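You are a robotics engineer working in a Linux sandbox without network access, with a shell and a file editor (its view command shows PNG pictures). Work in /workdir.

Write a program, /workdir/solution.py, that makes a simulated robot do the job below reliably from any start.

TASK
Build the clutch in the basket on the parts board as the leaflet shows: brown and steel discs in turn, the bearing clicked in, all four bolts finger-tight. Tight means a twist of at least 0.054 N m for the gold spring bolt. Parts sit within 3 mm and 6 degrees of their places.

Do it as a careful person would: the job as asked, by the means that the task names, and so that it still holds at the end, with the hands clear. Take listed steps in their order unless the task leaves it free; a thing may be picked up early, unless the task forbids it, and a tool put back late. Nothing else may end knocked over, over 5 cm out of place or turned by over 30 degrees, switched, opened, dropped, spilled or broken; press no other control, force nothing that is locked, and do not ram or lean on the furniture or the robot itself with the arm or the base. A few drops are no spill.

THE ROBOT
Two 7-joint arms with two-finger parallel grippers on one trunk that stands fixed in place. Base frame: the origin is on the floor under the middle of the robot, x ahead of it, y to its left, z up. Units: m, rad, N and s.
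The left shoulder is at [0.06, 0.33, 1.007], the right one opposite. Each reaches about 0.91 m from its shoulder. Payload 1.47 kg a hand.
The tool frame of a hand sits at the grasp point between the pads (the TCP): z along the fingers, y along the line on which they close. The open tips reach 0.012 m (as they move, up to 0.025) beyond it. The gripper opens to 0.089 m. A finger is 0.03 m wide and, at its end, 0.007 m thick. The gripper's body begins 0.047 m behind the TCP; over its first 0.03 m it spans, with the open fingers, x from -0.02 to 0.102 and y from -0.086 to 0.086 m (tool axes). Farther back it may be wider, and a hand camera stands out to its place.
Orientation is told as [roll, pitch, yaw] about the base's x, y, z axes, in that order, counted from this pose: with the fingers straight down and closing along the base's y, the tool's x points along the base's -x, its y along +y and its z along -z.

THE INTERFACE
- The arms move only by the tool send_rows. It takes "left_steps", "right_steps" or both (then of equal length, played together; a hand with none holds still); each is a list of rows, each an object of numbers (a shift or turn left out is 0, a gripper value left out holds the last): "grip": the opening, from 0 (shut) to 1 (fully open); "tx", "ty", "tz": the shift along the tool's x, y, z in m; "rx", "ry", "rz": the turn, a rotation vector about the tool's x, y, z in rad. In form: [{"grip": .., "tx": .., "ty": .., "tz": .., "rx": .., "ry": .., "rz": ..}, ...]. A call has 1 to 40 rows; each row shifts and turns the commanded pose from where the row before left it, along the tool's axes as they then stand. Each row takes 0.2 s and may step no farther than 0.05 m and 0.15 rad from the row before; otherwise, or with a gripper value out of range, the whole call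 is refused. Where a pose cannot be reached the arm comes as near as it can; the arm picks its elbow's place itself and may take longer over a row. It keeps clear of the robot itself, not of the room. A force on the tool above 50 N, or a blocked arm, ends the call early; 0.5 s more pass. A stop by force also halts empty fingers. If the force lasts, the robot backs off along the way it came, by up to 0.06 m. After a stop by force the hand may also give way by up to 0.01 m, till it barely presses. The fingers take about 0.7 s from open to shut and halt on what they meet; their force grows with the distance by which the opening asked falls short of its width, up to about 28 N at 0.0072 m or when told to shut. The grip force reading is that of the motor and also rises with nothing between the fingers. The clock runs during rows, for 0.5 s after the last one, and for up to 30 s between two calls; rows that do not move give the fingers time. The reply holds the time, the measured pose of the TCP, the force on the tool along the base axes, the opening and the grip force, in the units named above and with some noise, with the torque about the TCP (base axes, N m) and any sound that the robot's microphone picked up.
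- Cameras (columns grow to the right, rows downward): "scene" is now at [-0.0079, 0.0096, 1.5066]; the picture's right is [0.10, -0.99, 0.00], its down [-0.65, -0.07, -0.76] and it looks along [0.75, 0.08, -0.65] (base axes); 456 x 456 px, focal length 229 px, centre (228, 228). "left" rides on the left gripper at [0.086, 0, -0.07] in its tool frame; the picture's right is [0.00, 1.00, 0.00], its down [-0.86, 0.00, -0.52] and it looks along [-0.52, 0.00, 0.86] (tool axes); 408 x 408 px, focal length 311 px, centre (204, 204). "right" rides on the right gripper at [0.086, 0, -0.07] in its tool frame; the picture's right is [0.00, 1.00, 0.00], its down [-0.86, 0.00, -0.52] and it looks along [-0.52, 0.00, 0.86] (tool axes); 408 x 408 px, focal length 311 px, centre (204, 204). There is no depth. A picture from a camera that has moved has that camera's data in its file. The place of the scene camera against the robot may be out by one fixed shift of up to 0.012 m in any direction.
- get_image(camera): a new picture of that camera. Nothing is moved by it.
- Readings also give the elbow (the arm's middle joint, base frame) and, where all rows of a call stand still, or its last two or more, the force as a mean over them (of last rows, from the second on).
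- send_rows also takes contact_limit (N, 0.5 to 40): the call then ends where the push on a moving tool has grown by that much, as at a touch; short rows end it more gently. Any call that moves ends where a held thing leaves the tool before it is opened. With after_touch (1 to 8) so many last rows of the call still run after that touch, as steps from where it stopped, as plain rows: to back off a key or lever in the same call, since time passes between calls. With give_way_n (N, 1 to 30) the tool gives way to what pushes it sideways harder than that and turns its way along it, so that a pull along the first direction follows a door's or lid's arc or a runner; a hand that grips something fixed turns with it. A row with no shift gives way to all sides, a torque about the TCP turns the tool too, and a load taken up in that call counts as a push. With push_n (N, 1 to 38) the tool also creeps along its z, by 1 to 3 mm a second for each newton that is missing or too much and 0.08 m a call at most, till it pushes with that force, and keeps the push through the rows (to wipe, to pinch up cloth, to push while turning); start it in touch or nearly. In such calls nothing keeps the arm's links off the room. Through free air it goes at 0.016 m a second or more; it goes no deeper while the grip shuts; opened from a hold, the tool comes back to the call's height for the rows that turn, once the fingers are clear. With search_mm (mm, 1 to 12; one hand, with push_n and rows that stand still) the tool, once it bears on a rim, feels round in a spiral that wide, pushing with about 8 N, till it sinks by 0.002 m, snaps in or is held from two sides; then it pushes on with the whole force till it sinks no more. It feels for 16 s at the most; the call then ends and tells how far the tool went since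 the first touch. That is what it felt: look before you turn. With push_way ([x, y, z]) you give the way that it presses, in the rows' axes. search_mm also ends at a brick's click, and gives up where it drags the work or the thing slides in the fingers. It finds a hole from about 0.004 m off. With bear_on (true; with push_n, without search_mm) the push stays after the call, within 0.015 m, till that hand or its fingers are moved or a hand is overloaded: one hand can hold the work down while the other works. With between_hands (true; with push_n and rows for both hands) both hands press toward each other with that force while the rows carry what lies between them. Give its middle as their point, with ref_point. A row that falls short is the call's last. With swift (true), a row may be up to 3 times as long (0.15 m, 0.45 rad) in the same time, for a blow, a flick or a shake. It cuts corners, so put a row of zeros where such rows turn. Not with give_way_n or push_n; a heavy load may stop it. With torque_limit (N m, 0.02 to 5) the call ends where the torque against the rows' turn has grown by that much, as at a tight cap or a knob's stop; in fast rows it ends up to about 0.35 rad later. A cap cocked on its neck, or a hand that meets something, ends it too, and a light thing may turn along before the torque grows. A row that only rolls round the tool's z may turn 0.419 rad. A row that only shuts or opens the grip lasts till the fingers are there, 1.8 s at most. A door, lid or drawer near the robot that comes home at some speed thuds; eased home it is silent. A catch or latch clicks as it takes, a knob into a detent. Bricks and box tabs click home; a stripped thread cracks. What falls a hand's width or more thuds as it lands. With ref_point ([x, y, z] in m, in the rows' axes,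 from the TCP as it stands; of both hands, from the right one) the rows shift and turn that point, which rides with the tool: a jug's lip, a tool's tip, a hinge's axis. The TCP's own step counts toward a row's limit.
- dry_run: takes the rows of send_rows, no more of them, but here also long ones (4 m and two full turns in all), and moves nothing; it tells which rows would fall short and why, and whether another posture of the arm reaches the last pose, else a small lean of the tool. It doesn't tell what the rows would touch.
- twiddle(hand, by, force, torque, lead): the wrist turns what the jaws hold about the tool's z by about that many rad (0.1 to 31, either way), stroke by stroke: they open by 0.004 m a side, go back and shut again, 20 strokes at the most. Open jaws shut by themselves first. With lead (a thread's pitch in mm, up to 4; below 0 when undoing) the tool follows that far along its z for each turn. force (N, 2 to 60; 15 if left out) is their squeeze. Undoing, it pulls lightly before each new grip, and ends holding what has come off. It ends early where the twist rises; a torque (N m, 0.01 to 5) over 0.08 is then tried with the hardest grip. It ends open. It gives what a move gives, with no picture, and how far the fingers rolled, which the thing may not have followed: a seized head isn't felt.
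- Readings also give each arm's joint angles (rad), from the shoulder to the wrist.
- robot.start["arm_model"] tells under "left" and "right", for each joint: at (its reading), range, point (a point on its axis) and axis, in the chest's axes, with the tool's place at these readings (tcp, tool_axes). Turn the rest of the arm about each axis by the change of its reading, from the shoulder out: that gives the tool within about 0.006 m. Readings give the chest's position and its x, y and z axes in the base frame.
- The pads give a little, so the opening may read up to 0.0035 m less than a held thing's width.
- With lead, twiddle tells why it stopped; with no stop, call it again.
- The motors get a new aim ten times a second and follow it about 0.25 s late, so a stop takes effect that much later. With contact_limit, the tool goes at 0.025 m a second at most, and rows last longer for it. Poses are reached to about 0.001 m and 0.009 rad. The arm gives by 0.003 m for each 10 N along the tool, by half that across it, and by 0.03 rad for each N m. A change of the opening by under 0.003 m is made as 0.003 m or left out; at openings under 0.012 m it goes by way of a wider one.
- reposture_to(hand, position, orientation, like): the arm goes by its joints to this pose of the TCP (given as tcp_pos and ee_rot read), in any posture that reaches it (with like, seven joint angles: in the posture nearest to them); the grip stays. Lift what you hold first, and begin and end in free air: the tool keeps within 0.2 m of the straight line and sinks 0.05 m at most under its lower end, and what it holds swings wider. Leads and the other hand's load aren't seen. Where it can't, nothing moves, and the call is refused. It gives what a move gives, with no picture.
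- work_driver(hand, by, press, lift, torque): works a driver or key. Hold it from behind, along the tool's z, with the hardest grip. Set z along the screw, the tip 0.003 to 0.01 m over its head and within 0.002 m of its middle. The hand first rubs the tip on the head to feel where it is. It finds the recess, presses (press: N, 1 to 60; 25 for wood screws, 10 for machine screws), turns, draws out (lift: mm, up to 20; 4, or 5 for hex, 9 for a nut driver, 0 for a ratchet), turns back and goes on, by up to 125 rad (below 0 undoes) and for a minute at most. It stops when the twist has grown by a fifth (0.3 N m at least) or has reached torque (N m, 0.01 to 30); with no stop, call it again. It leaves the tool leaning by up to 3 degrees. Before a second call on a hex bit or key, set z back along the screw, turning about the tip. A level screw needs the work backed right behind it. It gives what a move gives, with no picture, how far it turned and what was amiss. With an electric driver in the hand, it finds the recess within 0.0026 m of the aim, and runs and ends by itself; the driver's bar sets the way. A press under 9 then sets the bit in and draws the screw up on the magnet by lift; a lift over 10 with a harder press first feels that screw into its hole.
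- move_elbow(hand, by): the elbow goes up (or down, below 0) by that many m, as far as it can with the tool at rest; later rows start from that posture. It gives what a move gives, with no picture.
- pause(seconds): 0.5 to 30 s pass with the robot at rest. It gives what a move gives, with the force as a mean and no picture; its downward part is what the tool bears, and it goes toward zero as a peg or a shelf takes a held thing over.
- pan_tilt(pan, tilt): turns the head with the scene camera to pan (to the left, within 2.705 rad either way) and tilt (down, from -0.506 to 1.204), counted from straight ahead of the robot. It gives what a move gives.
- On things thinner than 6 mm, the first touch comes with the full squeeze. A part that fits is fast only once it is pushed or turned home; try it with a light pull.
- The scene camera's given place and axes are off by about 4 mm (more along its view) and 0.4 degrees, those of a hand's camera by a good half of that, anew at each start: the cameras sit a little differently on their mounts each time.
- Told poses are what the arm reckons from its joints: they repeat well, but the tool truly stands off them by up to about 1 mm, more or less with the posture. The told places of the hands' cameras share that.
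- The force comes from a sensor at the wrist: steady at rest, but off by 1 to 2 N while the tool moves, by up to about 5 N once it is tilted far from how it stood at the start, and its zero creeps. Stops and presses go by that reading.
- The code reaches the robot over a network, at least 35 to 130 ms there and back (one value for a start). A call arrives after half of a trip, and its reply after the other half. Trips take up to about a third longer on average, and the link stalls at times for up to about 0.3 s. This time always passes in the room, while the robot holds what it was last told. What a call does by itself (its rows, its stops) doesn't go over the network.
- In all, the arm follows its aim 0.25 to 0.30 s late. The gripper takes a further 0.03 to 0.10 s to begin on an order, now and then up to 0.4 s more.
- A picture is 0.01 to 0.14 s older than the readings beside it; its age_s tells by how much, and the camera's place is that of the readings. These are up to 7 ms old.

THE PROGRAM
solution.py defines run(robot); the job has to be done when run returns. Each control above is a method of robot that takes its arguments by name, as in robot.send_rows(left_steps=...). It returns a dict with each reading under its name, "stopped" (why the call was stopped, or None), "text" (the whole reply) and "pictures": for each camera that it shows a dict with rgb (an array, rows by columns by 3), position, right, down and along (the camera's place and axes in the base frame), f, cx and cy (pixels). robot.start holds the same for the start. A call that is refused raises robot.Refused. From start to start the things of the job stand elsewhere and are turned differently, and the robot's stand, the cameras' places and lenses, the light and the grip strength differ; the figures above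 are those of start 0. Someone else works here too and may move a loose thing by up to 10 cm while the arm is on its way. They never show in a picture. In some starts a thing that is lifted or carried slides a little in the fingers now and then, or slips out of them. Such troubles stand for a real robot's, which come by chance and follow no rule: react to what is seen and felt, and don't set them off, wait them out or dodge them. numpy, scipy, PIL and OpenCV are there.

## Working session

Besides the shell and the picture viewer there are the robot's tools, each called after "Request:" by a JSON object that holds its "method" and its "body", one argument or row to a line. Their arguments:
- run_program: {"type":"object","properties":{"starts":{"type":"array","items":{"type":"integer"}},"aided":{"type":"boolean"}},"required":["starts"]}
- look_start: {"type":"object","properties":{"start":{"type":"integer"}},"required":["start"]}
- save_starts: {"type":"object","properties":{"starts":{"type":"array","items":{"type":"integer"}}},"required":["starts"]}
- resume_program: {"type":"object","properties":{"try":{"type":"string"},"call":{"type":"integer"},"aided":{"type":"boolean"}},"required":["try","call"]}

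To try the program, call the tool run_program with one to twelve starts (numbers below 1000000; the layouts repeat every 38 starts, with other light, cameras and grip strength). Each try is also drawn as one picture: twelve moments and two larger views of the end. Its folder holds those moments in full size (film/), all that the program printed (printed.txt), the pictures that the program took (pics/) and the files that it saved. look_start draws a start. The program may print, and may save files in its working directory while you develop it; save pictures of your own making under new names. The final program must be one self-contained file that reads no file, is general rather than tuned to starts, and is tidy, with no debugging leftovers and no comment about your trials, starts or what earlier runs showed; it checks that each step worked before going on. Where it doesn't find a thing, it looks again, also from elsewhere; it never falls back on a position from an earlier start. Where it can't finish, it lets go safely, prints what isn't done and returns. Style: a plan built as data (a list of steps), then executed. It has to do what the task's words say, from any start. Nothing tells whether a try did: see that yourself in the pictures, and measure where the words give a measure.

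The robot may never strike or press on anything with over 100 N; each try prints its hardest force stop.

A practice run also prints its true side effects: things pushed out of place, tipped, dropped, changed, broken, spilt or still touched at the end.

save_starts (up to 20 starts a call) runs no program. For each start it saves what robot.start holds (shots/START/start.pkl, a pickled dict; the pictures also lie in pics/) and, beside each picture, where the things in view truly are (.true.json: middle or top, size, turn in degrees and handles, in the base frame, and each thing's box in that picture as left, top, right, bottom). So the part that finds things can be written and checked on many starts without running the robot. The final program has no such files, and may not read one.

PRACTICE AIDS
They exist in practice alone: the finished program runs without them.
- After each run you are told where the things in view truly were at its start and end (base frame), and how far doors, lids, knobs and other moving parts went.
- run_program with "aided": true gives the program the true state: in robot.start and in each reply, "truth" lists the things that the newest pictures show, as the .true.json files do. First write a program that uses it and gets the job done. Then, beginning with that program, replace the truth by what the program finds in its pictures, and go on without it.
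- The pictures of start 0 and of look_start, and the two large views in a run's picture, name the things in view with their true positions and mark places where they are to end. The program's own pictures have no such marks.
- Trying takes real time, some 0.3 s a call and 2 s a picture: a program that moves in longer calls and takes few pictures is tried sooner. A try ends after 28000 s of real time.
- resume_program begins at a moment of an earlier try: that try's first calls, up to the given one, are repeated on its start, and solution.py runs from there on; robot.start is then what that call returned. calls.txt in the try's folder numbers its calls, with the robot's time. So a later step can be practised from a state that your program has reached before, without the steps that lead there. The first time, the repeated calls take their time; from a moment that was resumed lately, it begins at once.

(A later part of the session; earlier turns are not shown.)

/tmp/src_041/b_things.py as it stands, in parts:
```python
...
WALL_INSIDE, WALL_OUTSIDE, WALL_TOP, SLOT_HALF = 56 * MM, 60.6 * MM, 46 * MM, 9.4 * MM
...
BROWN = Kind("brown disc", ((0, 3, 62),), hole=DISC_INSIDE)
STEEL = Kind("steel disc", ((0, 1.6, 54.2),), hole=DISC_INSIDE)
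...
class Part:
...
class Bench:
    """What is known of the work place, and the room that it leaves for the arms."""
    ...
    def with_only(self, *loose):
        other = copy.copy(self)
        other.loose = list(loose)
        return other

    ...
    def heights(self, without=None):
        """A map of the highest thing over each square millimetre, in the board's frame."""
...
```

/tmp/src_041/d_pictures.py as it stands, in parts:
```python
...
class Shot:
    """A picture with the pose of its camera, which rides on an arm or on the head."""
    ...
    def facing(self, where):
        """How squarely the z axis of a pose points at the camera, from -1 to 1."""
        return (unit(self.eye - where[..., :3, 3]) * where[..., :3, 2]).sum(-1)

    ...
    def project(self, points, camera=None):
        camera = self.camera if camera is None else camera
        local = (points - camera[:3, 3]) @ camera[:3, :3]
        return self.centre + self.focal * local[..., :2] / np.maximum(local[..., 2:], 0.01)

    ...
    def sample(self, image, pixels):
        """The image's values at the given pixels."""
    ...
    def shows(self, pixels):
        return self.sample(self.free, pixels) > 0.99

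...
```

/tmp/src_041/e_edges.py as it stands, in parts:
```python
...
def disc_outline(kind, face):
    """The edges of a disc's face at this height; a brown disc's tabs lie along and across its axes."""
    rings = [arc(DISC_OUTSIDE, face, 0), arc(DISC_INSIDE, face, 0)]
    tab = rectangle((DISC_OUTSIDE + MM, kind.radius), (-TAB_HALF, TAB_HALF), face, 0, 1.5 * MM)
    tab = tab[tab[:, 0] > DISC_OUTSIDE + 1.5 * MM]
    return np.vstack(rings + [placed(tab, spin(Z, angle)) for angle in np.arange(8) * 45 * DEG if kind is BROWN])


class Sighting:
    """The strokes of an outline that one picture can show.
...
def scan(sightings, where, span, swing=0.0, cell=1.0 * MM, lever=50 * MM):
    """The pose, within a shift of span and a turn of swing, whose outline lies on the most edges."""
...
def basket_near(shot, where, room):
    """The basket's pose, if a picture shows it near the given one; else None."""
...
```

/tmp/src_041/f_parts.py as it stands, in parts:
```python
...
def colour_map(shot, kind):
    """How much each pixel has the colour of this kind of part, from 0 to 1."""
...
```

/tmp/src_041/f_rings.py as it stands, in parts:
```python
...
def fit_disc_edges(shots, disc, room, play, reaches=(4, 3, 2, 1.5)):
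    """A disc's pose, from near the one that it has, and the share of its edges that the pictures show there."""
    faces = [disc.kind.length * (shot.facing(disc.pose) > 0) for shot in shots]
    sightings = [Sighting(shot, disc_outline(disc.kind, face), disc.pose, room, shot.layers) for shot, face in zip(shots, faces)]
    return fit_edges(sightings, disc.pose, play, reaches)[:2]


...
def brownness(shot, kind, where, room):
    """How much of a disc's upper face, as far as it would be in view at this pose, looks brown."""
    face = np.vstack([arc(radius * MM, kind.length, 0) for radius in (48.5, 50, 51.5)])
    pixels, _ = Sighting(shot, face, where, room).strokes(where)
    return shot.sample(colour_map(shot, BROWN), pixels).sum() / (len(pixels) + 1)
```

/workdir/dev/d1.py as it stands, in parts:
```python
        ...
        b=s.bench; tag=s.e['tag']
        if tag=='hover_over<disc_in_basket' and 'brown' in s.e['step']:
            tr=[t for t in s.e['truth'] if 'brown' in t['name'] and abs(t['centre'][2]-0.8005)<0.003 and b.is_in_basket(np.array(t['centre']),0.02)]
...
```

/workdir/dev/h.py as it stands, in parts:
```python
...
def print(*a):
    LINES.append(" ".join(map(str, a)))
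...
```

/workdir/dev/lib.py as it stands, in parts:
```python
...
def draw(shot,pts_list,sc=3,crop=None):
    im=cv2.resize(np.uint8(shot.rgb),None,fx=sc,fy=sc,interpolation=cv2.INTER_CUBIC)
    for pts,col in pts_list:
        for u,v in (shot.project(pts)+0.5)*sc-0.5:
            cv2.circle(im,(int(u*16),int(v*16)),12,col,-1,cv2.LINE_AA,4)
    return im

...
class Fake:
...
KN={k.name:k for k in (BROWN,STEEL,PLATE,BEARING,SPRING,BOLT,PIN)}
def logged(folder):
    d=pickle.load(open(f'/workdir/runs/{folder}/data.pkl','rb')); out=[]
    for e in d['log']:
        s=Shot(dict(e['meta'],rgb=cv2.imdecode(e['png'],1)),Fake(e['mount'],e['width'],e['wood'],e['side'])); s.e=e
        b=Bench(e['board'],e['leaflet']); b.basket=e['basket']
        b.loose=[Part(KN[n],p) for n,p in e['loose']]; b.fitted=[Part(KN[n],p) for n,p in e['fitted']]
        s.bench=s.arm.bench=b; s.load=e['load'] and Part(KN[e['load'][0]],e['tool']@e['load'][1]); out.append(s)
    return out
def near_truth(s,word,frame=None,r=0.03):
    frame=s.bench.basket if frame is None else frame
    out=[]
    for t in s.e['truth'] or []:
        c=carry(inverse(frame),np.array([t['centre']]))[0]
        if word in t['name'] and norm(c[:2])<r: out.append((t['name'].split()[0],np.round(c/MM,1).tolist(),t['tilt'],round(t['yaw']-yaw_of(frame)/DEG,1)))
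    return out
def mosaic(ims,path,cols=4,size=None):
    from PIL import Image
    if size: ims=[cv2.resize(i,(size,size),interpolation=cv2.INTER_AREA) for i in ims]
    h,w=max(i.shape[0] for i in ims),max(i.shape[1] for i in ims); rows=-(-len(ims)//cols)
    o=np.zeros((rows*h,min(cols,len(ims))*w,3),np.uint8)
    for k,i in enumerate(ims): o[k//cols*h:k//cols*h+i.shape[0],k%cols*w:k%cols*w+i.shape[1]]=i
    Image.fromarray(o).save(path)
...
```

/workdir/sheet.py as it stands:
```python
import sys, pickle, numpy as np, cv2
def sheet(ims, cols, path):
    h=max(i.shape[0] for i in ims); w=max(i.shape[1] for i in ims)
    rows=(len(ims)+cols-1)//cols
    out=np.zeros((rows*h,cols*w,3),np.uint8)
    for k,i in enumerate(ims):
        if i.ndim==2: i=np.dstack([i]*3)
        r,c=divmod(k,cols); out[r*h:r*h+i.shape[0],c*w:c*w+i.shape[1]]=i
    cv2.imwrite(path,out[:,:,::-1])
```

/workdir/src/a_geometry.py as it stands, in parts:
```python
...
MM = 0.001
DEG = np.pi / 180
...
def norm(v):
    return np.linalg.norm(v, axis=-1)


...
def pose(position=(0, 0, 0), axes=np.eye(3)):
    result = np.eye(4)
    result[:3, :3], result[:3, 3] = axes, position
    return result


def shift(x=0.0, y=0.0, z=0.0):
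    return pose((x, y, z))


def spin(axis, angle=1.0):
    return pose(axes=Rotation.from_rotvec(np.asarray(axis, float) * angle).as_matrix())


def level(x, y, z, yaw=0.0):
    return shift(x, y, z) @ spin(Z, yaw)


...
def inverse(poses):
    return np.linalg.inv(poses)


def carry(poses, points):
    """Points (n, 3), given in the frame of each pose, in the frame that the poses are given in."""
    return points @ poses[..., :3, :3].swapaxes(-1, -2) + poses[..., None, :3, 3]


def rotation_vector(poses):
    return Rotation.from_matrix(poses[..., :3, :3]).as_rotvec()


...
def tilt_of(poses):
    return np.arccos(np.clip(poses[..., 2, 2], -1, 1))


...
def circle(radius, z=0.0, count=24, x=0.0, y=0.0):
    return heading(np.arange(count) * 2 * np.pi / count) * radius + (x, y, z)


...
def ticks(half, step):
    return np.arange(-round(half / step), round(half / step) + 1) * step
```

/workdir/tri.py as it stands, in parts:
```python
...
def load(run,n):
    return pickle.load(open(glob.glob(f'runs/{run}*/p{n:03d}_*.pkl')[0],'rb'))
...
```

```bash
cd /workdir && cat src/g_grips.py
```

```text
# --------------------------------------------------------------------------- choosing grips

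STEEPEST_HAND = 62 * DEG
HOVER = shift(z=-55 * MM)  # from a gripping pose back to where the camera has the part in view
LET_GO = 4.5 * MM  # by how much the fingers open in the basket
RESTAGE_COST = 4.0
DISC_BITE = 6.5 * MM
RING_GRIP = 73.5 * MM  # the opening at which the fingers' backs hold a disc from inside


@dataclass(frozen=True, eq=False)
class Grip:
    tool: np.ndarray  # the tool's pose in the part's frame
    width: float
    opening: float  # of the fingers, when they come down round the part
    lean: float = 0.0  # of the tool against the part's axis
    cost: float = 0.0
    give: float = 3.5 * MM  # by how much the width may come out less
    swivel: float = 0.0  # how easily the part turns between the pads, from 0 to 1


def inset(tools, points, width):
    """How far inside the outline of the pads each point is, seen along the line on which they close."""
    local = carry(inverse(tools), points)
    return np.minimum(PAD_HALF - np.abs(local[..., 0]), tip_reach(width) - local[..., 2])


@functools.cache
def grips_of(kind):
    """The ways in which the pads can take a part by one of its handles and touch nothing wider."""
    grips, most = [], {PLATE: 30, SPRING: 90}.get(kind, 165)
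    for low, high, radius in kind.body[list(kind.handles)]:
        length, width = high - low, 2 * radius
        heights = [low + length / 2] + [high - 6 * MM] * int(length > 0.02)
        depths = (3 * MM, 5.5 * MM) if length > 0.02 else np.arange(5) * 1.3 * MM
        wider = [edge_points(np.array([-1, 1]) * np.sqrt(r ** 2 - radius ** 2), (0, 0), (a, b), MM)
                 for a, b, r in kind.body if r > radius]
        for lean, height, depth, offset in itertools.product(ticks(most, 15) * DEG, heights, depths, (0, -7, 7, -11, 11)):
            tool = shift(z=height) @ spin(Y, lean) @ pose(axes=HAND_DOWN) @ shift(offset * MM, 0, depth - tip_reach(width))
            insets = inset(tool, np.linspace(low, high, 20)[:, None] * Z, width)
            contact, bite = (insets > 0.6 * MM).mean() * length, np.quantile(insets, 1 - 1.7 * MM / length)
            if bite > MM and all(inset(tool, points, width).max() < -1.2 * MM for points in wider):
                cost = 1.5 * ramp(contact, 7 * MM, 2 * MM) + 4 * ramp(bite, 4 * MM, MM) ** 2 + 0.5 * (offset / 11) ** 2
                grips.append(Grip(tool, width, kind.opening, lean, cost, swivel=ramp(contact, 3 * MM, 2 * MM)))
    return grips


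def face_pinch(kind, azimuth=0.0, lean=0.0, side=1):
    """The tool's pose in a disc's frame, with the pads on the faces of its rim."""
    rim = spin(Z, azimuth) @ shift(DISC_OUTSIDE - DISC_BITE, 0, kind.length / 2)
    return rim @ spin(Y, lean) @ aligned(tip_reach(kind.length) * X, -X, side * Z)


def disc_grips(disc, on_basket):
    """The ways to take a disc: by its faces near its top, across the width of its ring, or from inside."""
    kind, uphill = disc.kind, np.arctan2(disc.pose[2, 1], disc.pose[2, 0])
    grips = [Grip(face_pinch(kind, azimuth, lean, side), kind.length, kind.opening,
                  cost=40 * abs(lean) + 10 * wrapped(azimuth - uphill) ** 2)
             for azimuth, lean, side in itertools.product(np.arange(22.5, 360, 45) * DEG, ticks(17.5, 2.5) * DEG, (-1, 1))]
    inner = np.sqrt(DISC_INSIDE ** 2 - PAD_HALF ** 2)
    width, azimuths = kind.radius - inner, np.arange(0, 360, 45 if kind is BROWN else 22.5) * DEG
    for azimuth, along, across, depth in itertools.product(azimuths, ticks(20, 20) * DEG, ticks(24, 12) * DEG, np.array([1, 4.5, 8.5]) * MM):
        bite = depth + kind.length / 2 - PAD_HALF * np.tan(abs(along)) - width / 2 * np.tan(abs(across))
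        band = spin(Z, azimuth) @ shift(inner + width / 2, 0, kind.length / 2) @ spin(X, along) @ spin(Y, across)
        cost = 3 + 3 * ramp(bite, 5.5 * MM, 2 * MM) + depth / (6 * MM) + abs(across) / (5 * DEG)
        grips += [Grip(band @ aligned((tip_reach(width) - depth) * Z, -Z, side * X), width, width + 8 * MM, cost=cost)
                  for side in (-1, 1) if bite > 2 * MM]
    holds = itertools.product(np.arange(0, 360, 22.5) * DEG, (4.6, 3), (64, 67, 70)) if on_basket else ()
    return grips + [Grip(level(0, 0, kind.length / 2 + tip_reach(RING_GRIP) - depth * MM, yaw) @ pose(axes=HAND_DOWN),
                         RING_GRIP, opening * MM, cost=4.6 - depth + ((opening - 64) / 6) ** 2) for yaw, depth, opening in holds]


def symmetries_of(kind):
    """The turns that leave a part as it is."""
    rolls = [spin(Z, angle * DEG) for angle in range(0, 360, 90 if kind is PLATE else 15)]
    return np.array(rolls + [kind.flip @ roll for roll in rolls if kind is SPRING])


def nearest_alike(where, like, kind):
    """The same placing of a part as where, turned as nearly as it can be like another pose."""
    if kind is PLATE:
        return min(where @ symmetries_of(kind), key=lambda turned: norm(rotation_vector(inverse(like) @ turned)))
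    axis = where[:3, 2] * np.sign(where[:3, 2] @ like[:3, 2])
    return aligned(Part(kind, where).middle - axis * kind.length / 2, axis, like[:3, 1])


@dataclass
class Reach:
    """For each arm and grip, the best tool pose at which a part has a certain pose, and its cost."""
    where: np.ndarray
    costs: np.ndarray
    tools: np.ndarray


@dataclass
class Move:
    arm: Arm
    grip: Grip
    start: np.ndarray  # the part's pose as it is taken
    end: np.ndarray = None  # and as it is let go; None if any free spot will do
    settled: np.ndarray = None  # where it then comes to lie; None if that is its goal


class Planner:
    """Finds the arm, the grip and, if need be, a stop on the table that bring a part to a goal."""

    def __init__(self, arms, bench, part, failures=()):
        self.arms, self.bench, self.part, self.kind = arms, bench, part, part.kind
        self.failures = failures  # tool poses at which the fingers failed to get the part
        self.room = bench.heights(without=part)
        self.grips = disc_grips(part, bench.is_in_basket(part.middle)) if part.kind.hole else grips_of(part.kind)
        if part.kind is PLATE and tilt_of(part.pose) > 10 * DEG:
            level_roll = spin(Z, np.arctan2(part.pose[2, 1], part.pose[2, 0]))
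            self.grips = [replace(grip, tool=level_roll @ grip.tool) for grip in self.grips]
        self.quality = np.array([grip.cost for grip in self.grips])
        self.leans = np.array([grip.lean for grip in self.grips])

    def stance_costs(self, tools):
        """For each arm, what it costs to bring the hand down to each of these tool poses."""
        gaps = np.minimum(self.room.gap(carry(tools, body_points(self.kind.opening)), 8).min(1),
                          self.room.hand_gap(tools @ HOVER, self.kind.opening, 3))
        costs = np.where(gaps < 6 * MM, np.inf, ramp(gaps, 20 * MM, 6 * MM)) + 1.5 * ((np.pi - tilt_of(tools)) / STEEPEST_HAND) ** 2
        for failed in self.failures:
            likeness = np.abs(tools[:, :3, 1] @ failed[:3, 1]) * (tools[:, :3, 2] @ failed[:3, 2])
            costs += (2 + 3 * ramp(likeness, 0.8, 0.97)) * (norm((tools - failed)[:, :3, 3]) < 0.03)
        return np.array([costs + arm.chain.solve(tools, self.room)[1] for arm in self.arms])

    def finger_costs(self, tools, opening):
        """What it costs that the open fingers pass close by other things."""
        points = carry(tools, finger_points(opening))
        return sum(0.9 * ramp(self.room.gap(points, berth).min(-1), 0.7 * MM, -1.5 * MM) for berth in (2, 4))

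    def reach(self, where, slack=0.0, opening=None):
        """Rates all grips on the part at a pose, or at up to slack above it."""
        kind, room = self.kind, self.room
        turned = where @ symmetries_of(kind)
        if tilt_of(where) > 25 * DEG and tilt_of(where) < 155 * DEG:
            turned = turned[np.abs((turned @ self.grips[0].tool)[:, 2, 1]) < 0.3]
        tools = turned[None] @ np.array([grip.tool for grip in self.grips])[:, None]
        costs = np.where(np.pi - tilt_of(tools) < STEEPEST_HAND, 0.0, np.inf)
        widths = np.array([grip.width for grip in self.grips])
        for width in set(widths):
            which = np.nonzero(np.isfinite(costs) & (widths == width)[:, None])
            spread = width + opening if opening else kind.opening
            gaps = room.finger_gap(tools[which], spread, 0)
            raised = np.maximum(0, 0.8 * MM - gaps)
            tools[which] = moved(tools[which], np.minimum(raised, slack)[:, None] * Z)
            costs[which] += np.where(raised > slack, np.inf, 1.5 * raised / (slack + MM))
            which = np.nonzero(np.isfinite(costs) & (widths == width)[:, None])
            costs[which] += self.finger_costs(tools[which], spread)

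        families = sorted(set(self.leans))
        family = np.searchsorted(families, self.leans)
        totals = np.full((len(self.arms), len(families), len(turned)), np.inf)
        best = np.array([np.where(family == f, costs.T + self.quality, np.inf).argmin(1) for f in range(len(families))])
        f, r = np.nonzero(np.isfinite(costs[best, np.arange(len(turned))]) & (family[best] == np.arange(len(families))[:, None]))
        if len(f):
            totals[:, f, r] = self.stance_costs(tools[best[f, r], r])
        costs = costs + totals[:, family]
        return Reach(where, costs.min(2), tools[np.arange(len(self.grips)), costs.argmin(2)])

    def stops(self):
        """Ways to let the part go on a free spot, each rated as it then lies and as it is let go."""
        kind, stops = self.kind, []
        for spot, azimuth in itertools.product(self.bench.free_spots(kind, self.room), np.arange(0, 360, 60)):
            def lying(tilt):
                axis = Z * np.cos(tilt * DEG) + heading(yaw_of(self.bench.board) + azimuth * DEG) * np.sin(tilt * DEG)
                return self.room.resting(kind, along_axis(spot, axis, kind))

            for rest, releases in kind.rests:
                if rest or not azimuth:
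                    settled = self.reach(lying(rest))
                stops += [(settled, self.reach(lying(tilt), 3 * MM), abs(tilt - rest) / 8) for tilt in releases if tilt or not azimuth]
        return stops

    def next_move(self, goal, slack):
        """The next move of the part on its way to a goal, or to up to slack above it."""
        pick, fit = self.reach(self.part.pose), self.reach(goal, slack, LET_GO)
        options = [(fit.costs + [(grip.lean / (25 * DEG)) ** 2 + 3 * grip.swivel for grip in self.grips], fit, None)]
        if (pick.costs + self.quality + options[0][0]).min() > RESTAGE_COST + 1.5:
            for _ in range(3):
                to_go = np.min([costs for costs, _, _ in options], 0) + self.quality
                options[1:] = [(release.costs + risk + RESTAGE_COST + (settled.costs + to_go).min(), release, settled.where)
                               for settled, release, risk in self.stops]
        totals = np.array([costs for costs, _, _ in options]) + pick.costs + self.quality
        for index in np.argsort(totals, axis=None)[:200]:
            option, a, g = np.unravel_index(index, totals.shape)
            arm, (_, release, settled) = self.arms[a], options[option]
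            tools = np.array([pick.tools[a, g], release.tools[a, g]])
            if np.isfinite(totals[option, a, g]) and self.is_in_reach(arm, tools):
                return Move(arm, self.grips[g], *(tools @ inverse(self.grips[g].tool)), settled)
        return self.rough_move()

    def is_in_reach(self, arm, tools):
        return np.isfinite(arm.chain.solve(np.vstack([tools, tools @ HOVER]), self.room)[1]).all()

    def rough_move(self):
        """Any way at all to get the part between the fingers, so as to carry it to a better place."""
        part, grips = self.part, []
        rims = carry(part.pose, part.kind.rims().reshape(-1, 3))
        for yaw, pitch in itertools.product(np.arange(0, 360, 15) * DEG, ticks(54, 18) * DEG):
            across = (rims - part.middle) @ heading(yaw + np.pi / 2)
            width, opening = np.ptp(across), np.ptp(across) + 5 * MM
            sides = rims[across < across.min() + MM], rims[across > across.max() - MM]
            centred = level(*part.middle, yaw) @ shift(y=across.min() + width / 2) @ spin(Y, pitch) @ pose(axes=HAND_DOWN)
            tools = np.array([centred @ shift(x, 0, z - tip_reach(min(width, FULL_OPENING)))
                              for x in ticks(16 * MM, 4 * MM) for z in ticks(9 * MM, 1.5 * MM)])
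            if opening < FULL_OPENING:
                bites = np.min([inset(tools, side, width).max(1) for side in sides], 0)
                skew = norm(np.cross(sides[0].mean(0) - sides[1].mean(0), centred[:3, 1]))
                costs = np.where((bites > 0) & (self.room.finger_gap(tools, opening, 0) > 0.5 * MM),
                                 4 * ramp(bites, 5 * MM, 0) ** 2 + self.finger_costs(tools, opening) + skew / (5 * MM), np.inf)
                grips.append(Grip(inverse(part.pose) @ tools[costs.argmin()], width, opening, cost=costs.min(), give=width - 2 * MM))
        return self.any_move(grips)

    def disc_move(self):
        """The easiest way to take a disc; None if there is none."""
        tools, costs = self.part.pose @ np.array([grip.tool for grip in self.grips]), np.full(len(self.grips), np.inf)
        openings = np.array([grip.opening for grip in self.grips])
        for opening in set(openings):
            which = np.flatnonzero((openings == opening) & (np.pi - tilt_of(tools) < STEEPEST_HAND))
            which = which[self.room.finger_gap(tools[which], opening, 0) > 0.2 * MM]
            costs[which] = self.quality[which] + self.finger_costs(tools[which], opening)
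        return self.any_move([replace(grip, cost=cost) for grip, cost in zip(self.grips, costs) if np.isfinite(cost)])

    def disc_slide(self):
        """The shortest free slide after which a flat disc can be taken, as a vector; None if there is none."""
        disc, others = self.part, [part for part in self.bench.loose if part is not self.part]
        ring = carry(disc.pose, np.vstack([circle(radius, count=64) for radius in (DISC_INSIDE - 2 * MM, disc.kind.radius + 2 * MM)]))
        ways = heading(yaw_of(self.bench.board) + np.arange(12) * 30 * DEG) if tilt_of(disc.pose) < 6 * DEG else ()
        for length, way in itertools.product(np.arange(10, 160, 10) * MM, ways):
            free = self.room.gap(ring + np.linspace(0, length + 5 * MM, 30)[:, None, None] * way).min() > self.room.gap(ring).min() - MM
            if free and self.room.gap(disc.middle + length * way, -20) < 8 * MM:
                slid = Part(disc.kind, moved(disc.pose, length * way))
                if Planner(self.arms, self.bench.with_only(slid, *others), slid).disc_move():
                    return (length + 5 * MM) * way
        return None

    def any_move(self, grips):
        """The easiest of these grips on the part as it lies, with no regard to where it is to go; else None."""
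        if not grips:
            return None
        tools = self.part.pose @ np.array([grip.tool for grip in grips])
        ways = [4 * norm((tools - arm.aim)[:, :3, 3]) + 0.3 * norm(rotation_vector(inverse(arm.aim) @ tools)) for arm in self.arms]
        totals = self.stance_costs(tools) + ways + [grip.cost for grip in grips]
        for a, g in zip(*np.unravel_index(np.argsort(totals, axis=None)[:100], totals.shape)):
            free = self.room.gap(carry(tools[g], body_points(grips[g].opening)), 4).min() > 3 * MM
            if np.isfinite(totals[a, g]) and free and self.is_in_reach(self.arms[a], tools[g, None]):
                return Move(self.arms[a], grips[g], self.part.pose)
        return None
```

```bash
cd /workdir && cat > dev/s2.py <<'EOF'
from lib import *
out=[]
for f in sorted(glob.glob('/workdir/runs/0[34]*/data.pkl')):
    folder=f.split('/')[-2]
    if int(folder[:3])<33: continue
    try: S=[s for s in logged(folder) if s.e['tag'].startswith('hover_over<disc_in_basket')]
    except Exception as e: print(folder,'skip',repr(e)[:50]); continue
    for s in S:
        if not s.e['truth']: continue
        kind=BROWN if 'brown' in s.e['step'] else STEEL
        k=int(s.e['step'].split()[-1])-1
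        seat=(19.5 if kind is BROWN else 22.5)*MM+4.6*MM*k
        nt=near_truth(s,kind.name.split()[0],r=0.05)
        nt=sorted(nt,key=lambda t:-t[1][2])
        top=nt[0] if len(nt)>k else None
        e=dict(s.e); e['truth']=None
        out.append(dict(folder=folder,e=e,kind=kind.name,seat=seat,top=top,k=k))
    print(folder,len(S),end='; ',flush=True)
pickle.dump(out,open('/workdir/dev/seat.pkl','wb'))
print(len(out))
EOF
python3 dev/s2.py 2>&1 | tail -20 | cut -c1-3000; sed -n 150,175p src/e_edges.py; grep -n "def measure_basket" -A22 src/h_eyes.py; grep -n "def search_ring" -A48 src/h_eyes.py
```

```text
033_start10 6; 033_start7 2; 034_start10 5; 034_start7 5; 035_start0 1; 035_start12 2; 035_start16 4; 035_start2 2; 035_start20 1; 035_start3 0; 036_start0 3; 036_start12 2; 036_start16 6; 036_start2 6; 036_start20 6; 036_start3 7; 037_start1140 11; 037_start1150 11; 037_start1153 11; 037_start1172 11; 038_start1902 11; 038_start1906 11; 038_start1907 11; 038_start1911 11; 038_start1912 3; 038_start1916 11; 038_start1917 12; 038_start1924 13; 038_start1927 11; 038_start1928 12; 038_start1934 12; 038_start1936 11; 039_start1901 0; 039_start1903 0; 039_start1904 0; 039_start1905 0; 039_start1908 0; 039_start1909 0; 039_start1914 0; 039_start1915 0; 039_start1918 0; 039_start1919 0; 039_start1920 0; 039_start1921 0; 040_start1903 0; 040_start1904 0; 040_start1908 0; 040_start1909 0; 040_start1914 0; 040_start1918 0; 040_start1921 0; 040_start1922 0; 040_start1923 0; 040_start1925 0; 040_start1926 0; 040_start1929 0; 041_start1939 12; 041_start1941 11; 041_start1942 10; 041_start1943 11; 041_start1946 11; 041_start1947 0; 041_start1952 11; 041_start1953 11; 041_start1956 11; 041_start1957 11; 041_start1958 11; 041_start1959 11; 352
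        matches = [sighting.match(thing, sighting.shot.camera @ mount, reach) for sighting in sightings]
        weights, miss = np.concatenate([weight for _, _, weight in matches]), misses(values)
        slopes = np.array([(misses(values + step) - miss) / 0.01 for step in 0.01 * np.eye(len(values))]).T
        change = np.zeros(len(values))
        for tolerance in np.geomspace(0.9, 0.35, 5) * reach:
            weighted = slopes.T * weights / (1 + ((miss + slopes @ change) / tolerance) ** 2) ** 2
            change = -np.linalg.solve(weighted @ slopes + np.diag(stiffness), weighted @ miss + stiffness * values)
        values = values + change
    thing, mount = unpack(values)
    return thing, float(np.mean((np.abs(misses(values)) < 0.8) & (weights > 0.2))), mount


def basket_near(shot, where, room):
    """The basket's pose, if a picture shows it near the given one; else None."""
    for span in 0, 12 * MM:
        sightings = sightings_of([shot], BASKET_OUTLINE, where, room)
        found, share, _ = fit_edges(sightings, scan(sightings, where, span, span / 0.08), (3, 3, 1.5, 0, 0, 2), (5, 3, 2, 1.5))
        if share > (0.45 if room else 0.35):
            return found
    return None
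209:    def measure_basket(self, shot):
210-        """Measures the basket as the arm of this picture sees it in its present posture."""
211-        bench, room = self.bench, self.bench.heights()
212-        found = basket_near(shot, bench.basket, room)
213-        if found is not None:
214-            bench.basket = found
215-            return
216-        shot = self.look(bench.basket[:3, 3] + WALL_TOP * Z, 0.28, 75, arms=[shot.arm])
217-        where = scan(sightings_of([shot], BASKET_RIM, bench.basket, None), bench.basket, 0.11, cell=2 * MM)
218-        where = scan(sightings_of([shot], BASKET_OUTLINE, where, None), where, 3 * MM, 45 * DEG)
219-        found = basket_near(shot, where, None)
220-        if found is None:
221-            raise Setback("the basket isn't to be seen")
222-        bench.basket = found
223-        raise Setback("the basket isn't where it was")
186:    def search_ring(self, part):
187-        """Finds out how a disc or the plate lies; it is sought first where it should be, then all round."""
188-        bench, kind = self.bench, part.kind
189-        slots = [bench.board @ shift(slot, RACK_Y, height) @ spin(Y, 90 * DEG) for racked, slot, height in RACK if racked is kind]
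190-        points = np.vstack([part.middle, carry(bench.board, np.array(RING_SEARCH))])
191-        for point in points[norm(points - part.middle).argsort()]:
192-            point, shots = np.array([*point[:2], bench.board[2, 3] + 0.03]), []
193-            with contextlib.suppress(Setback):
194-                for elevation in 70, 52, 52:
195-                    shots.append(self.look(point, 0.30, elevation, shots))
196-            rings = find_rings(shots, kind, point, bench, slots)[:3] if len(shots) > 1 else []
197-            if kind is PLATE and bench.is_in_basket(point, 0.05):
198-                rings.append(bench.basket @ shift(z=PLATE_SEAT + PLATE_FACE))
199-            for ring in rings:
200-                with contextlib.suppress(Setback):
201-                    close = [self.look(ring[:3, 3], 0.22, 55, normal=ring[:3, 2])]
202-                    close.append(self.look(ring[:3, 3], 0.22, 55, close, [close[0].arm], ring[:3, 2]))
203-                    where = disc_on_ring(close, kind, ring, bench.heights(without=part)) if kind.hole else plate_on_ring(close, ring)
204-                    if where is not None:
205-                        part.pose, part.shots, part.known = where, close, True
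206-                        return
207-        raise Setback(f"the {kind.name} isn't to be seen")
208-
209-    def measure_basket(self, shot):
210-        """Measures the basket as the arm of this picture sees it in its present posture."""
211-        bench, room = self.bench, self.bench.heights()
212-        found = basket_near(shot, bench.basket, room)
213-        if found is not None:
214-            bench.basket = found
215-            return
216-        shot = self.look(bench.basket[:3, 3] + WALL_TOP * Z, 0.28, 75, arms=[shot.arm])
217-        where = scan(sightings_of([shot], BASKET_RIM, bench.basket, None), bench.basket, 0.11, cell=2 * MM)
218-        where = scan(sightings_of([shot], BASKET_OUTLINE, where, None), where, 3 * MM, 45 * DEG)
219-        found = basket_near(shot, where, None)
220-        if found is None:
221-            raise Setback("the basket isn't to be seen")
222-        bench.basket = found
223-        raise Setback("the basket isn't where it was")
```

```bash
cd /workdir && cat > dev/s3.py <<'EOF'
from lib import *
D=pickle.load(open('/workdir/dev/seat.pkl','rb'))
def mk(e):
    s=Shot(dict(e['meta'],rgb=cv2.imdecode(e['png'],1)),Fake(e['mount'],e['width'],e['wood'],e['side'])); s.e=e
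    b=Bench(e['board'],e['leaflet']); b.basket=e['basket']
    b.loose=[Part(KN[n],p) for n,p in e['loose']]; b.fitted=[Part(KN[n],p) for n,p in e['fitted']]
    s.bench=s.arm.bench=b
    f=basket_near(s,b.basket,b.heights())
    if f is not None: b.basket=f
    return s
if __name__=='__main__':
  rows=[]
  for i,d in enumerate(D):
    s=mk(d['e']); b=s.bench; kind=KN[d['kind']]; room=b.with_only().heights(); seated=b.basket@shift(z=d['seat'])
    top=d['top']
    state='none' if top is None else 'seat' if abs(top[1][2]*MM-d['seat']-kind.length/2)<1.8*MM and min(top[2],180-top[2])<2 else 'top' if min(top[2],180-top[2])<2 else 'tilt'
    w,share=fit_disc_edges([s],Part(kind,seated),room,(1,1,0.5,0,0,2),(2,1.5))
    rows.append((d['kind'],state,d['k'],round(brownness(s,kind,seated,room),2),round(share,2),i,d['folder'],top))
  for kn in ('brown disc','steel disc'):
    for st in ('seat','top','tilt','none'):
        R=[r for r in rows if r[0]==kn and r[1]==st]
        if not R: continue
        print(kn,st,len(R),'brown',np.percentile([r[3] for r in R],[0,5,50,95,100]),'share',np.percentile([r[4] for r in R],[0,5,50,95,100]))
        if st in('tilt','none') or len(R)<8:
            for r in R: print('   ',r[2:])
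EOF
cd dev && time python3 s3.py 2>&1 | tail -50 | sed 's/np.float64//g'
```

```text
brown disc seat 123 brown [0.44  0.481 0.63  0.74  0.77 ] share [0.4  0.46 0.58 0.67 0.77]
brown disc top 127 brown [0.1   0.12  0.23  0.464 0.5  ] share [0.18 0.23 0.32 0.39 0.42]
brown disc tilt 10 brown [0.11   0.1505 0.21   0.4015 0.46  ] share [0.21   0.219  0.285  0.3755 0.38  ]
    (0, np.float32(0.2), 0.3, 1, '033_start10', ('brown', [-0.0, -0.2, 100.6], 3, (-202.0)))
    (0, np.float32(0.21), 0.21, 2, '033_start10', ('brown', [1.2, 1.3, 100.7], 4, (-21.9)))
    (0, np.float32(0.2), 0.27, 3, '033_start10', ('brown', [1.4, 1.1, 99.6], 4, (-203.0)))
    (0, np.float32(0.22), 0.23, 4, '033_start10', ('brown', [0.6, 1.9, 100.6], 4, (-21.8)))
    (0, np.float32(0.2), 0.27, 5, '033_start10', ('brown', [0.7, 0.5, 101.8], 4, (-203.0)))
    (0, np.float32(0.21), 0.33, 7, '033_start7', ('brown', [-0.5, -0.8, 101.5], 2, (156.8)))
    (0, np.float32(0.33), 0.37, 31, '036_start12', ('brown', [6.0, -11.0, 46.3], 2, (-165.0)))
    (0, np.float32(0.33), 0.36, 32, '036_start12', ('brown', [5.6, -11.5, 46.6], 2, (-165.0)))
    (2, np.float32(0.11), 0.26, 214, '038_start1934', ('brown', [1.9, 6.5, 46.2], 10, (35.2)))
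    (3, np.float32(0.46), 0.38, 263, '041_start1942', ('brown', [-3.0, 3.8, 45.7], 10, (5.9)))
brown disc none 1 brown [0.03 0.03 0.03 0.03 0.03] share [0.34 0.34 0.34 0.34 0.34]
    (0, np.float32(0.03), 0.34, 51, '036_start3', None)
steel disc seat 84 brown [0. 0. 0. 0. 0.] share [0.47   0.5215 0.62   0.6985 0.74  ]
steel disc top 5 brown [0. 0. 0. 0. 0.] share [0.47  0.494 0.65  0.66  0.66 ]
    (0, np.float32(0.0), 0.47, 151, '038_start1916', ('steel', [-0.2, 2.2, 25.2], 0, (166.0)))
    (2, np.float32(0.0), 0.59, 169, '038_start1917', ('steel', [1.4, -1.3, 34.9], 0, (-13.7)))
    (0, np.float32(0.0), 0.66, 174, '038_start1924', ('steel', [0.9, -0.4, 25.3], 0, (166.8)))
    (0, np.float32(0.0), 0.65, 277, '041_start1946', ('steel', [0.7, -1.3, 25.1], 0, (167.3)))
    (2, np.float32(0.0), 0.66, 283, '041_start1946', ('steel', [-0.2, -1.3, 34.4], 0, (-13.8)))
steel disc none 2 brown [0. 0. 0. 0. 0.] share [0.62  0.623 0.65  0.677 0.68 ]
    (1, np.float32(0.0), 0.62, 74, '037_start1150', None)
    (2, np.float32(0.0), 0.68, 77, '037_start1150', None)
real	0m32.112s
user	0m31.821s
sys	0m0.221s
```

```bash
cd /workdir && grep -n "def colour_map" -A22 src/d_pictures.py; grep -n "class Shot" -A75 src/d_pictures.py | grep -v '^\d*-$' | head -90; grep -n "WALL_TOP\|HUB_TOP\|DISC_INSIDE\b.*=" src/b_things.py | head
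```

```text
5:class Shot:
6-    """A picture with the pose of its camera, which rides on an arm or on the head."""
7-
8-    def __init__(self, picture, arm=None):
9-        self.rgb, self.arm = np.asarray(picture["rgb"], np.float32), arm
10-        soft = np.log(cv2.GaussianBlur(self.rgb, None, 0.7) + 40)
11-        self.layers = soft @ np.float32([[1 / 3, 1.2, 0], [1 / 3, -1.2, -1.2], [1 / 3, 0, 1.2]])  # light, warm, cool
12-        self.told = aligned(picture["position"], picture["along"], picture["down"])
13-        self.focal, self.centre = picture["f"], np.array([picture["cx"], picture["cy"]]) - 0.5
14-        self.free = np.pad(np.ones(np.array(self.rgb.shape[:2]) - 4, np.uint8), 2)  # 0 where the view is hidden
15-        for box in finger_boxes(arm.width) if arm else ():
16-            self.hide(carry(self.camera @ inverse(CAMERA_ON_TOOL), np.array(list(itertools.product(*box)))), 7)
17-
18-    @property
19-    def camera(self):
20-        return self.told @ self.arm.mount if self.arm else self.told
21-
22-    @property
23-    def eye(self):
24-        return self.camera[:3, 3]
25-
26-    def facing(self, where):
27-        """How squarely the z axis of a pose points at the camera, from -1 to 1."""
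28-        return (unit(self.eye - where[..., :3, 3]) * where[..., :3, 2]).sum(-1)
29-
30-    def hues(self):
31-        """How much redder and how much bluer than the board each pixel is, and how bright."""
32-        red, green, blue = np.moveaxis(cv2.GaussianBlur(self.rgb, None, 0.6) + 4, -1, 0)
33-        return np.log(red / green) - self.arm.wood[0], np.log(blue / green) - self.arm.wood[1], green
34-
35-    def project(self, points, camera=None):
36-        camera = self.camera if camera is None else camera
37-        local = (points - camera[:3, 3]) @ camera[:3, :3]
38-        return self.centre + self.focal * local[..., :2] / np.maximum(local[..., 2:], 0.01)
39-
40-    def ray(self, pixels):
41-        flat = (np.asarray(pixels, float) - self.centre) / self.focal
42-        return unit(flat @ self.camera[:3, :2].T + self.camera[:3, 2])
43-
44-    def on_level(self, pixels, height):
45-        rays = self.ray(pixels)
46-        return self.eye + rays * ((height - self.eye[2]) / rays[..., 2])[..., None]
47-
48-    def sample(self, image, pixels):
49-        """The image's values at the given pixels."""
50-        if not pixels.size:
51-            return np.zeros(pixels.shape[:-1] + image.shape[2:])
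52-        count = pixels.size // 2
53-        rows = np.resize(np.float32(pixels), (count // 1024 + 1, 1024, 2))
54-        values = cv2.remap(np.float32(image), rows, None, cv2.INTER_LINEAR, borderMode=cv2.BORDER_REPLICATE)
55-        return values.reshape(-1, *image.shape[2:])[:count].reshape(pixels.shape[:-1] + image.shape[2:])
56-
57-    def shows(self, pixels):
58-        return self.sample(self.free, pixels) > 0.99
59-
60-    def hide(self, corners, margin=2):
61-        hull = cv2.convexHull(np.int32(np.clip(self.project(corners), -3000, 3000)))
62-        cv2.fillConvexPoly(self.free, hull, 0)
63-        cv2.polylines(self.free, [hull], True, 0, 2 * margin)
64-
65-    def without(self, *parts):
66-        """The same picture with some parts blanked out."""
67-        other = copy.copy(self)
68-        other.free = self.free.copy()
69-        for part in parts:
70-            for rims in carry(part.pose, part.kind.rims()):
71-                other.hide(rims, 3)
72-        return other
73-
74-    def without_fitted(self, kind):
75-        return self.without(*[part for part in self.arm.bench.assembly() if part.kind is kind])
76-
77-
78-def rectangle_mask(points, xs, ys, grow=0.0):
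79-    return ((points[..., 0] > xs[0] - grow) & (points[..., 0] < xs[1] + grow)
80-            & (points[..., 1] > ys[0] - grow) & (points[..., 1] < ys[1] + grow))
22:WALL_INSIDE, WALL_OUTSIDE, WALL_TOP, SLOT_HALF = 56 * MM, 60.6 * MM, 46 * MM, 9.4 * MM
24:HUB_INSIDE, HUB_OUTSIDE, HUB_TOP = 39.5 * MM, 44.5 * MM, 34.5 * MM
28:DISC_INSIDE, DISC_OUTSIDE, TAB_HALF = 45.8 * MM, 54.4 * MM, 7 * MM
183:        raise_ring(basket, HUB_INSIDE, HUB_OUTSIDE, HUB_TOP)
184:        raise_ring(basket, WALL_INSIDE, WALL_OUTSIDE, WALL_TOP)grep: warning: stray \ before d
```

```bash
cd /workdir && grep -n "def colour_map" -A22 src/*.py | cut -d- -f3-; cat > dev/s4.py <<'EOF'
from s3 import *
rows=[]
for i,d in enumerate(D):
    s=mk(d['e']); b=s.bench; kind=KN[d['kind']]; room=b.with_only().heights(); seated=b.basket@shift(z=d['seat'])
    top=d['top']
    state='none' if top is None else 'seat' if abs(top[1][2]*MM-d['seat']-kind.length/2)<2.5*MM and min(top[2],180-top[2])<2 else 'top' if min(top[2],180-top[2])<2 else 'tilt'
    w,share=fit_disc_edges([s],Part(kind,seated),room,(1,1,0.5,0,0,2),(2,1.5))
    cm=colour_map(s,BROWN)
    pts=np.vstack([circle(r*MM,kind.length,200) for r in np.arange(30,68,1.0)]); rad=norm(pts[:,:2])
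    px=s.project(carry(w,pts)); v=s.sample(cm,px)*s.shows(px)
    stray=v[np.abs(rad-50.1*MM)>5*MM].sum()/200; inside=v[np.abs(rad-50.1*MM)<5*MM].sum()/200
    w2,share2=fit_disc_edges([s],Part(kind,seated),room,(3,3,4,5,5,2),(6,4,3,2,1.5))
    rel=inverse(seated)@w2
    rows.append((d['kind'],state,d['k'],round(stray,2),round(inside,2),round(tilt_of(rel)/DEG,1),round(norm(rel[:3,3])/MM,1),round(share2,2),i,d['folder'],top))
for kn in ('brown disc','steel disc'):
    for st in ('seat','top','tilt','none'):
        R=[r for r in rows if r[0]==kn and r[1]==st]
        if not R: continue
        print(kn,st,len(R))
        for j,nm in zip(range(3,8),('stray','inside','tilt','off','share')): print('     ',nm,np.percentile([r[j] for r in R],[0,5,50,95,100]))
        if st in('tilt','none') or len(R)<8:
            for r in R: print('   ',r[2:])
EOF
cd dev && time python3 s4.py 2>&1 | tail -70 | sed 's/np.float..//g'
```

```text
src/f_parts.py:5:def colour_map(shot, kind):
    """How much each pixel has the colour of this kind of part, from 0 to 1."""
    warm, cool, green = shot.hues()
    if kind is SPRING:
        return ramp(warm, 0.15, 0.5) * ramp(cool, -0.2, -0.1)
    if kind is SEAL:
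        return ramp(cool, 0.38, 0.62) * ramp(warm, -0.15, -0.25)
    if kind is BROWN:
        return ramp(warm, 0.03, 0.13) * ramp(cool, 0.02, -0.08)
    around = np.float32(cv2.medianBlur(np.uint8(np.minimum(green, 255)), 71))
    if kind is BEARING:
        blue, black = ramp(cool, 0.28, 0.4) * ramp(warm, 0.1, 0.0), ramp(green / around, 0.45, 0.3) * ramp(warm, 0.35, 0.2)
        return np.max([blue, black, colour_map(shot, PLATE)], 0)
    if kind is BOLT:
        yellow = ramp(cool + 1.2 * np.clip(warm, -0.12, 0.15), -0.08, -0.24) * ramp(warm, -0.24, -0.18)
        glare = ramp(green / around, 1.25, 1.5) * ramp(green, 170, 210) * ramp(cool, 0.17, 0.08)
        return np.maximum(yellow, glare) * ramp(green, 18, 30)
    if kind is PIN:
        dark = ramp(green / around, 0.8, 0.3)
        neutral = ramp(warm, -0.27, -0.18) * ramp(warm, 0.3, 0.15) * ramp(cool + 0.13 * dark, 0.08, 0.19)
        return neutral * ramp(green / around, 1.7, 1.4)
    return ramp(np.hypot(warm + 0.13, cool - 0.23), 0.17, 0.09) * ramp(green, 45, 65)

brown disc seat 123
      stray [0.    0.    0.01  0.087 0.2  ]
      inside [1.59  1.981 3.43  5.409 5.58 ]
      tilt [0.1  0.3  0.9  1.69 2.1 ]
      off [1.2 1.6 2.3 2.9 3.3]
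      share [0.62 0.68 0.77 0.86 0.88]
brown disc top 127
      stray [1.79  1.999 3.38  4.047 4.33 ]
      inside [0.97  1.116 2.17  4.307 4.55 ]
      tilt [0.2  0.5  1.8  4.54 7.4 ]
      off [0.4  0.86 2.5  5.81 6.8 ]
      share [0.3   0.36  0.44  0.527 0.56 ]
brown disc tilt 10
      stray [1.2   1.938 3.01  3.36  3.36 ]
      inside [1.03   1.0705 1.185  3.1865 4.01  ]
      tilt [1.2   1.245 2.25  6.09  6.9  ]
      off [1.   1.27 2.55 3.95 4.4 ]
      share [0.27   0.279  0.345  0.5555 0.56  ]
    (0, (3.0), (1.12), (2.3), (2.1), 0.32, 1, '033_start10', ('brown', [-0.0, -0.2, 100.6], 3, (-202.0)))
    (0, (3.13), (1.17), (1.5), (3.2), 0.32, 2, '033_start10', ('brown', [1.2, 1.3, 100.7], 4, (-21.9)))
    (0, (2.84), (1.12), (1.2), (1.7), 0.29, 3, '033_start10', ('brown', [1.4, 1.1, 99.6], 4, (-203.0)))
    (0, (3.22), (1.2), (1.4), (3.4), 0.27, 4, '033_start10', ('brown', [0.6, 1.9, 100.6], 4, (-21.8)))
    (0, (2.9), (1.15), (2.6), (3.0), 0.32, 5, '033_start10', ('brown', [0.7, 0.5, 101.8], 4, (-203.0)))
    (0, (2.92), (1.24), (2.2), (1.6), 0.41, 7, '033_start7', ('brown', [-0.5, -0.8, 101.5], 2, (156.8)))
    (0, (3.36), (2.16), (5.1), (4.4), 0.56, 31, '036_start12', ('brown', [6.0, -11.0, 46.3], 2, (-165.0)))
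    (0, (3.36), (2.18), (2.9), (3.0), 0.55, 32, '036_start12', ('brown', [5.6, -11.5, 46.6], 2, (-165.0)))
    (2, (3.02), (1.03), (1.3), (1.0), 0.37, 214, '038_start1934', ('brown', [1.9, 6.5, 46.2], 10, (35.2)))
    (3, (1.2), (4.01), (6.9), (1.6), 0.48, 263, '041_start1942', ('brown', [-3.0, 3.8, 45.7], 10, (5.9)))
brown disc none 1
      stray [1.3 1.3 1.3 1.3 1.3]
      inside [0.39 0.39 0.39 0.39 0.39]
      tilt [1.2 1.2 1.2 1.2 1.2]
      off [2.1 2.1 2.1 2.1 2.1]
      share [0.49 0.49 0.49 0.49 0.49]
    (0, (1.3), (0.39), (1.2), (2.1), 0.49, 51, '036_start3', None)
steel disc seat 89
      stray [0.    0.    0.    0.036 0.05 ]
      inside [0. 0. 0. 0. 0.]
      tilt [0.1 0.2 1.4 3.6 4.1]
      off [0.2 0.4 1.2 1.7 1.9]
      share [0.47  0.528 0.62  0.71  0.74 ]
steel disc none 2
      stray [0. 0. 0. 0. 0.]
      inside [0. 0. 0. 0. 0.]
      tilt [0.9  0.92 1.1  1.28 1.3 ]
      off [1.4   1.405 1.45  1.495 1.5  ]
      share [0.65 0.65 0.65 0.65 0.65]
    (1, (0.0), (0.0), (1.3), (1.5), 0.65, 74, '037_start1150', None)
    (2, (0.0), (0.0), (0.9), (1.4), 0.65, 77, '037_start1150', None)
real	0m34.934s
user	0m34.652s
sys	0m0.212s
```

```bash
cd /workdir && cat > dev/s5.py <<'EOF'
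from s3 import *
rows=[]
def widths(s,kind,w):
    radii=np.arange(30,64)*MM
    px=s.project(carry(w,np.array([circle(r,kind.length,200) for r in radii]).reshape(-1,3)))
    v=(s.sample(colour_map(s,BROWN),px)*s.shows(px)).reshape(len(radii),-1).mean(1)
    on=np.abs(radii-50.1*MM)<5*MM
    return v[on].sum(),v[~on].sum()
for i,d in enumerate(D):
    kind=KN[d['kind']]
    if kind is STEEL: continue
    s=mk(d['e']); b=s.bench;  room=b.with_only().heights(); seated=b.basket@shift(z=d['seat'])
    top=d['top']
    state='none' if top is None else 'seat' if abs(top[1][2]*MM-d['seat']-kind.length/2)<2.5*MM and min(top[2],180-top[2])<2 else 'top' if min(top[2],180-top[2])<2 else 'tilt'
    w,share=fit_disc_edges([s],Part(kind,seated),room,(1,1,0.5,0,0,2),(2,1.5))
    on_top = b.basket @ level(0, 0, WALL_TOP, 22.5 * DEG)
    on_top = scan([Sighting(s, disc_outline(kind, kind.length), on_top, None, s.layers)], on_top, 14 * MM, 22 * DEG, 1.5 * MM)
    on_top, sh = fit_disc_edges([s], Part(kind, on_top), None, (2, 2, 0.5, 0, 0, 3), (3, 2, 1.5))
    rows.append((d['kind'],state,d['k'],*np.round(widths(s,kind,seated),2),*np.round(widths(s,kind,w),2),*np.round(widths(s,kind,on_top),2),round(sh,2),i,d['folder'],top))
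for kn in ('brown disc',):
    for st in ('seat','top','tilt','none'):
        R=[r for r in rows if r[0]==kn and r[1]==st]
        if not R: continue
        print(kn,st,len(R))
        for j,nm in zip(range(3,10),('on0','off0','on','off','top on','top off','share')): print('     ',nm,np.percentile([r[j] for r in R],[0,5,50,95,100]))
        if st in('tilt','none') or len(R)<8:
            for r in R[-4:]: print('   ',r[2:])
EOF
cd dev && time python3 s5.py 2>&1 | tail -70 | sed 's/np.float..//g'
```

```text
brown disc seat 123
      on0 [1.58  1.991 3.32  5.34  5.47 ]
      off0 [0.    0.    0.02  0.159 0.22 ]
      on [1.59  1.981 3.43  5.409 5.58 ]
      off [0.    0.    0.    0.059 0.17 ]
      top on [0.    0.01  1.36  2.209 2.56 ]
      top off [0.32  0.441 2.01  2.95  3.44 ]
      share [0.23 0.27 0.38 0.44 0.49]
brown disc top 127
      on0 [0.97  1.113 2.16  4.271 4.52 ]
      off0 [1.53  1.704 2.9   3.547 3.77 ]
      on [0.97  1.116 2.17  4.307 4.55 ]
      off [1.53  1.697 2.89  3.54  3.77 ]
      top on [4.13  4.69  5.47  6.038 6.51 ]
      top off [0.    0.01  0.15  0.434 0.7  ]
      share [0.3   0.35  0.47  0.624 0.71 ]
brown disc tilt 10
      on0 [1.05   1.077  1.185  3.2445 4.05  ]
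      off0 [1.12   1.642  2.64   2.8585 2.89  ]
      on [1.03   1.0705 1.185  3.1865 4.01  ]
      off [1.19   1.7435 2.665  2.8985 2.93  ]
      top on [0.91   0.964  1.555  4.4475 4.47  ]
      top off [0.3   0.309 3.435 3.943 4.06 ]
      share [0.21   0.21   0.265  0.3755 0.38  ]
    (0, (2.26), (2.28), (2.16), (2.45), (4.42), (0.32), 0.37, 31, '036_start12', ('brown', [6.0, -11.0, 46.3], 2, (-165.0)))
    (0, (2.25), (2.31), (2.18), (2.42), (4.47), (0.3), 0.38, 32, '036_start12', ('brown', [5.6, -11.5, 46.6], 2, (-165.0)))
    (2, (1.05), (2.72), (1.03), (2.77), (3.8), (1.04), 0.34, 214, '038_start1934', ('brown', [1.9, 6.5, 46.2], 10, (35.2)))
    (3, (4.05), (1.12), (4.01), (1.19), (3.19), (1.46), 0.33, 263, '041_start1942', ('brown', [-3.0, 3.8, 45.7], 10, (5.9)))
brown disc none 1
      on0 [0.39 0.39 0.39 0.39 0.39]
      off0 [1.19 1.19 1.19 1.19 1.19]
      on [0.39 0.39 0.39 0.39 0.39]
      off [1.19 1.19 1.19 1.19 1.19]
      top on [0.23 0.23 0.23 0.23 0.23]
      top off [0.84 0.84 0.84 0.84 0.84]
      share [0.36 0.36 0.36 0.36 0.36]
    (0, (0.39), (1.19), (0.39), (1.19), (0.23), (0.84), 0.36, 51, '036_start3', None)
real	5m6.512s
user	4m56.525s
sys	0m34.070s
```

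```bash
cd /workdir && cat > dev/s6.py <<'EOF'
from lib import *
S={s.e['call']:s for s in logged('041_start1942')}
close=[S[345],S[351]]; b=S[357].bench
disc=[p for p in b.loose if p.kind is BROWN][0]
room=b.heights(without=disc)
for turn in ticks(21*DEG,3*DEG):
    w,sh=fit_disc_edges(close,Part(BROWN,disc.pose@spin(Z,turn)),room,(2,2,2,2,2,2),(2,1.5))
    print(round(turn/DEG),round(sh,3),np.round(rotation_vector(inverse(disc.pose)@w)/DEG,1))
ims=[]
for s in close+[S[357]]:
    ims.append(draw(s,[(carry(disc.pose,disc_outline(BROWN,BROWN.length*(s.facing(disc.pose)>0))[:,:3]),(0,255,255))],sc=2))
mosaic(ims,'/workdir/v/a.png',3,600)
EOF
cd dev && python3 s6.py
```

```text
-21 0.481 [ -0.3  -0.1 -21.2]
-18 0.484 [ -0.3   0.  -18.5]
-15 0.467 [ -0.2  -0.1 -15.3]
-12 0.456 [ -0.2  -0.  -12.5]
-9 0.482 [-0.2 -0.  -8.9]
-6 0.478 [-0.4 -0.  -6. ]
-3 0.48 [-0.2 -0.  -2.9]
0 0.497 [-0.  -0.1  0.3]
3 0.474 [-0.2 -0.1  3.2]
6 0.471 [-0.  -0.2  6. ]
9 0.449 [-0.1 -0.3  9.3]
12 0.481 [-0.2 -0.5 12.1]
15 0.486 [-0.1 -0.3 14.8]
18 0.46 [ 0.1 -0.2 17.6]
21 0.461 [-0.2 -0.1 20.7]
```

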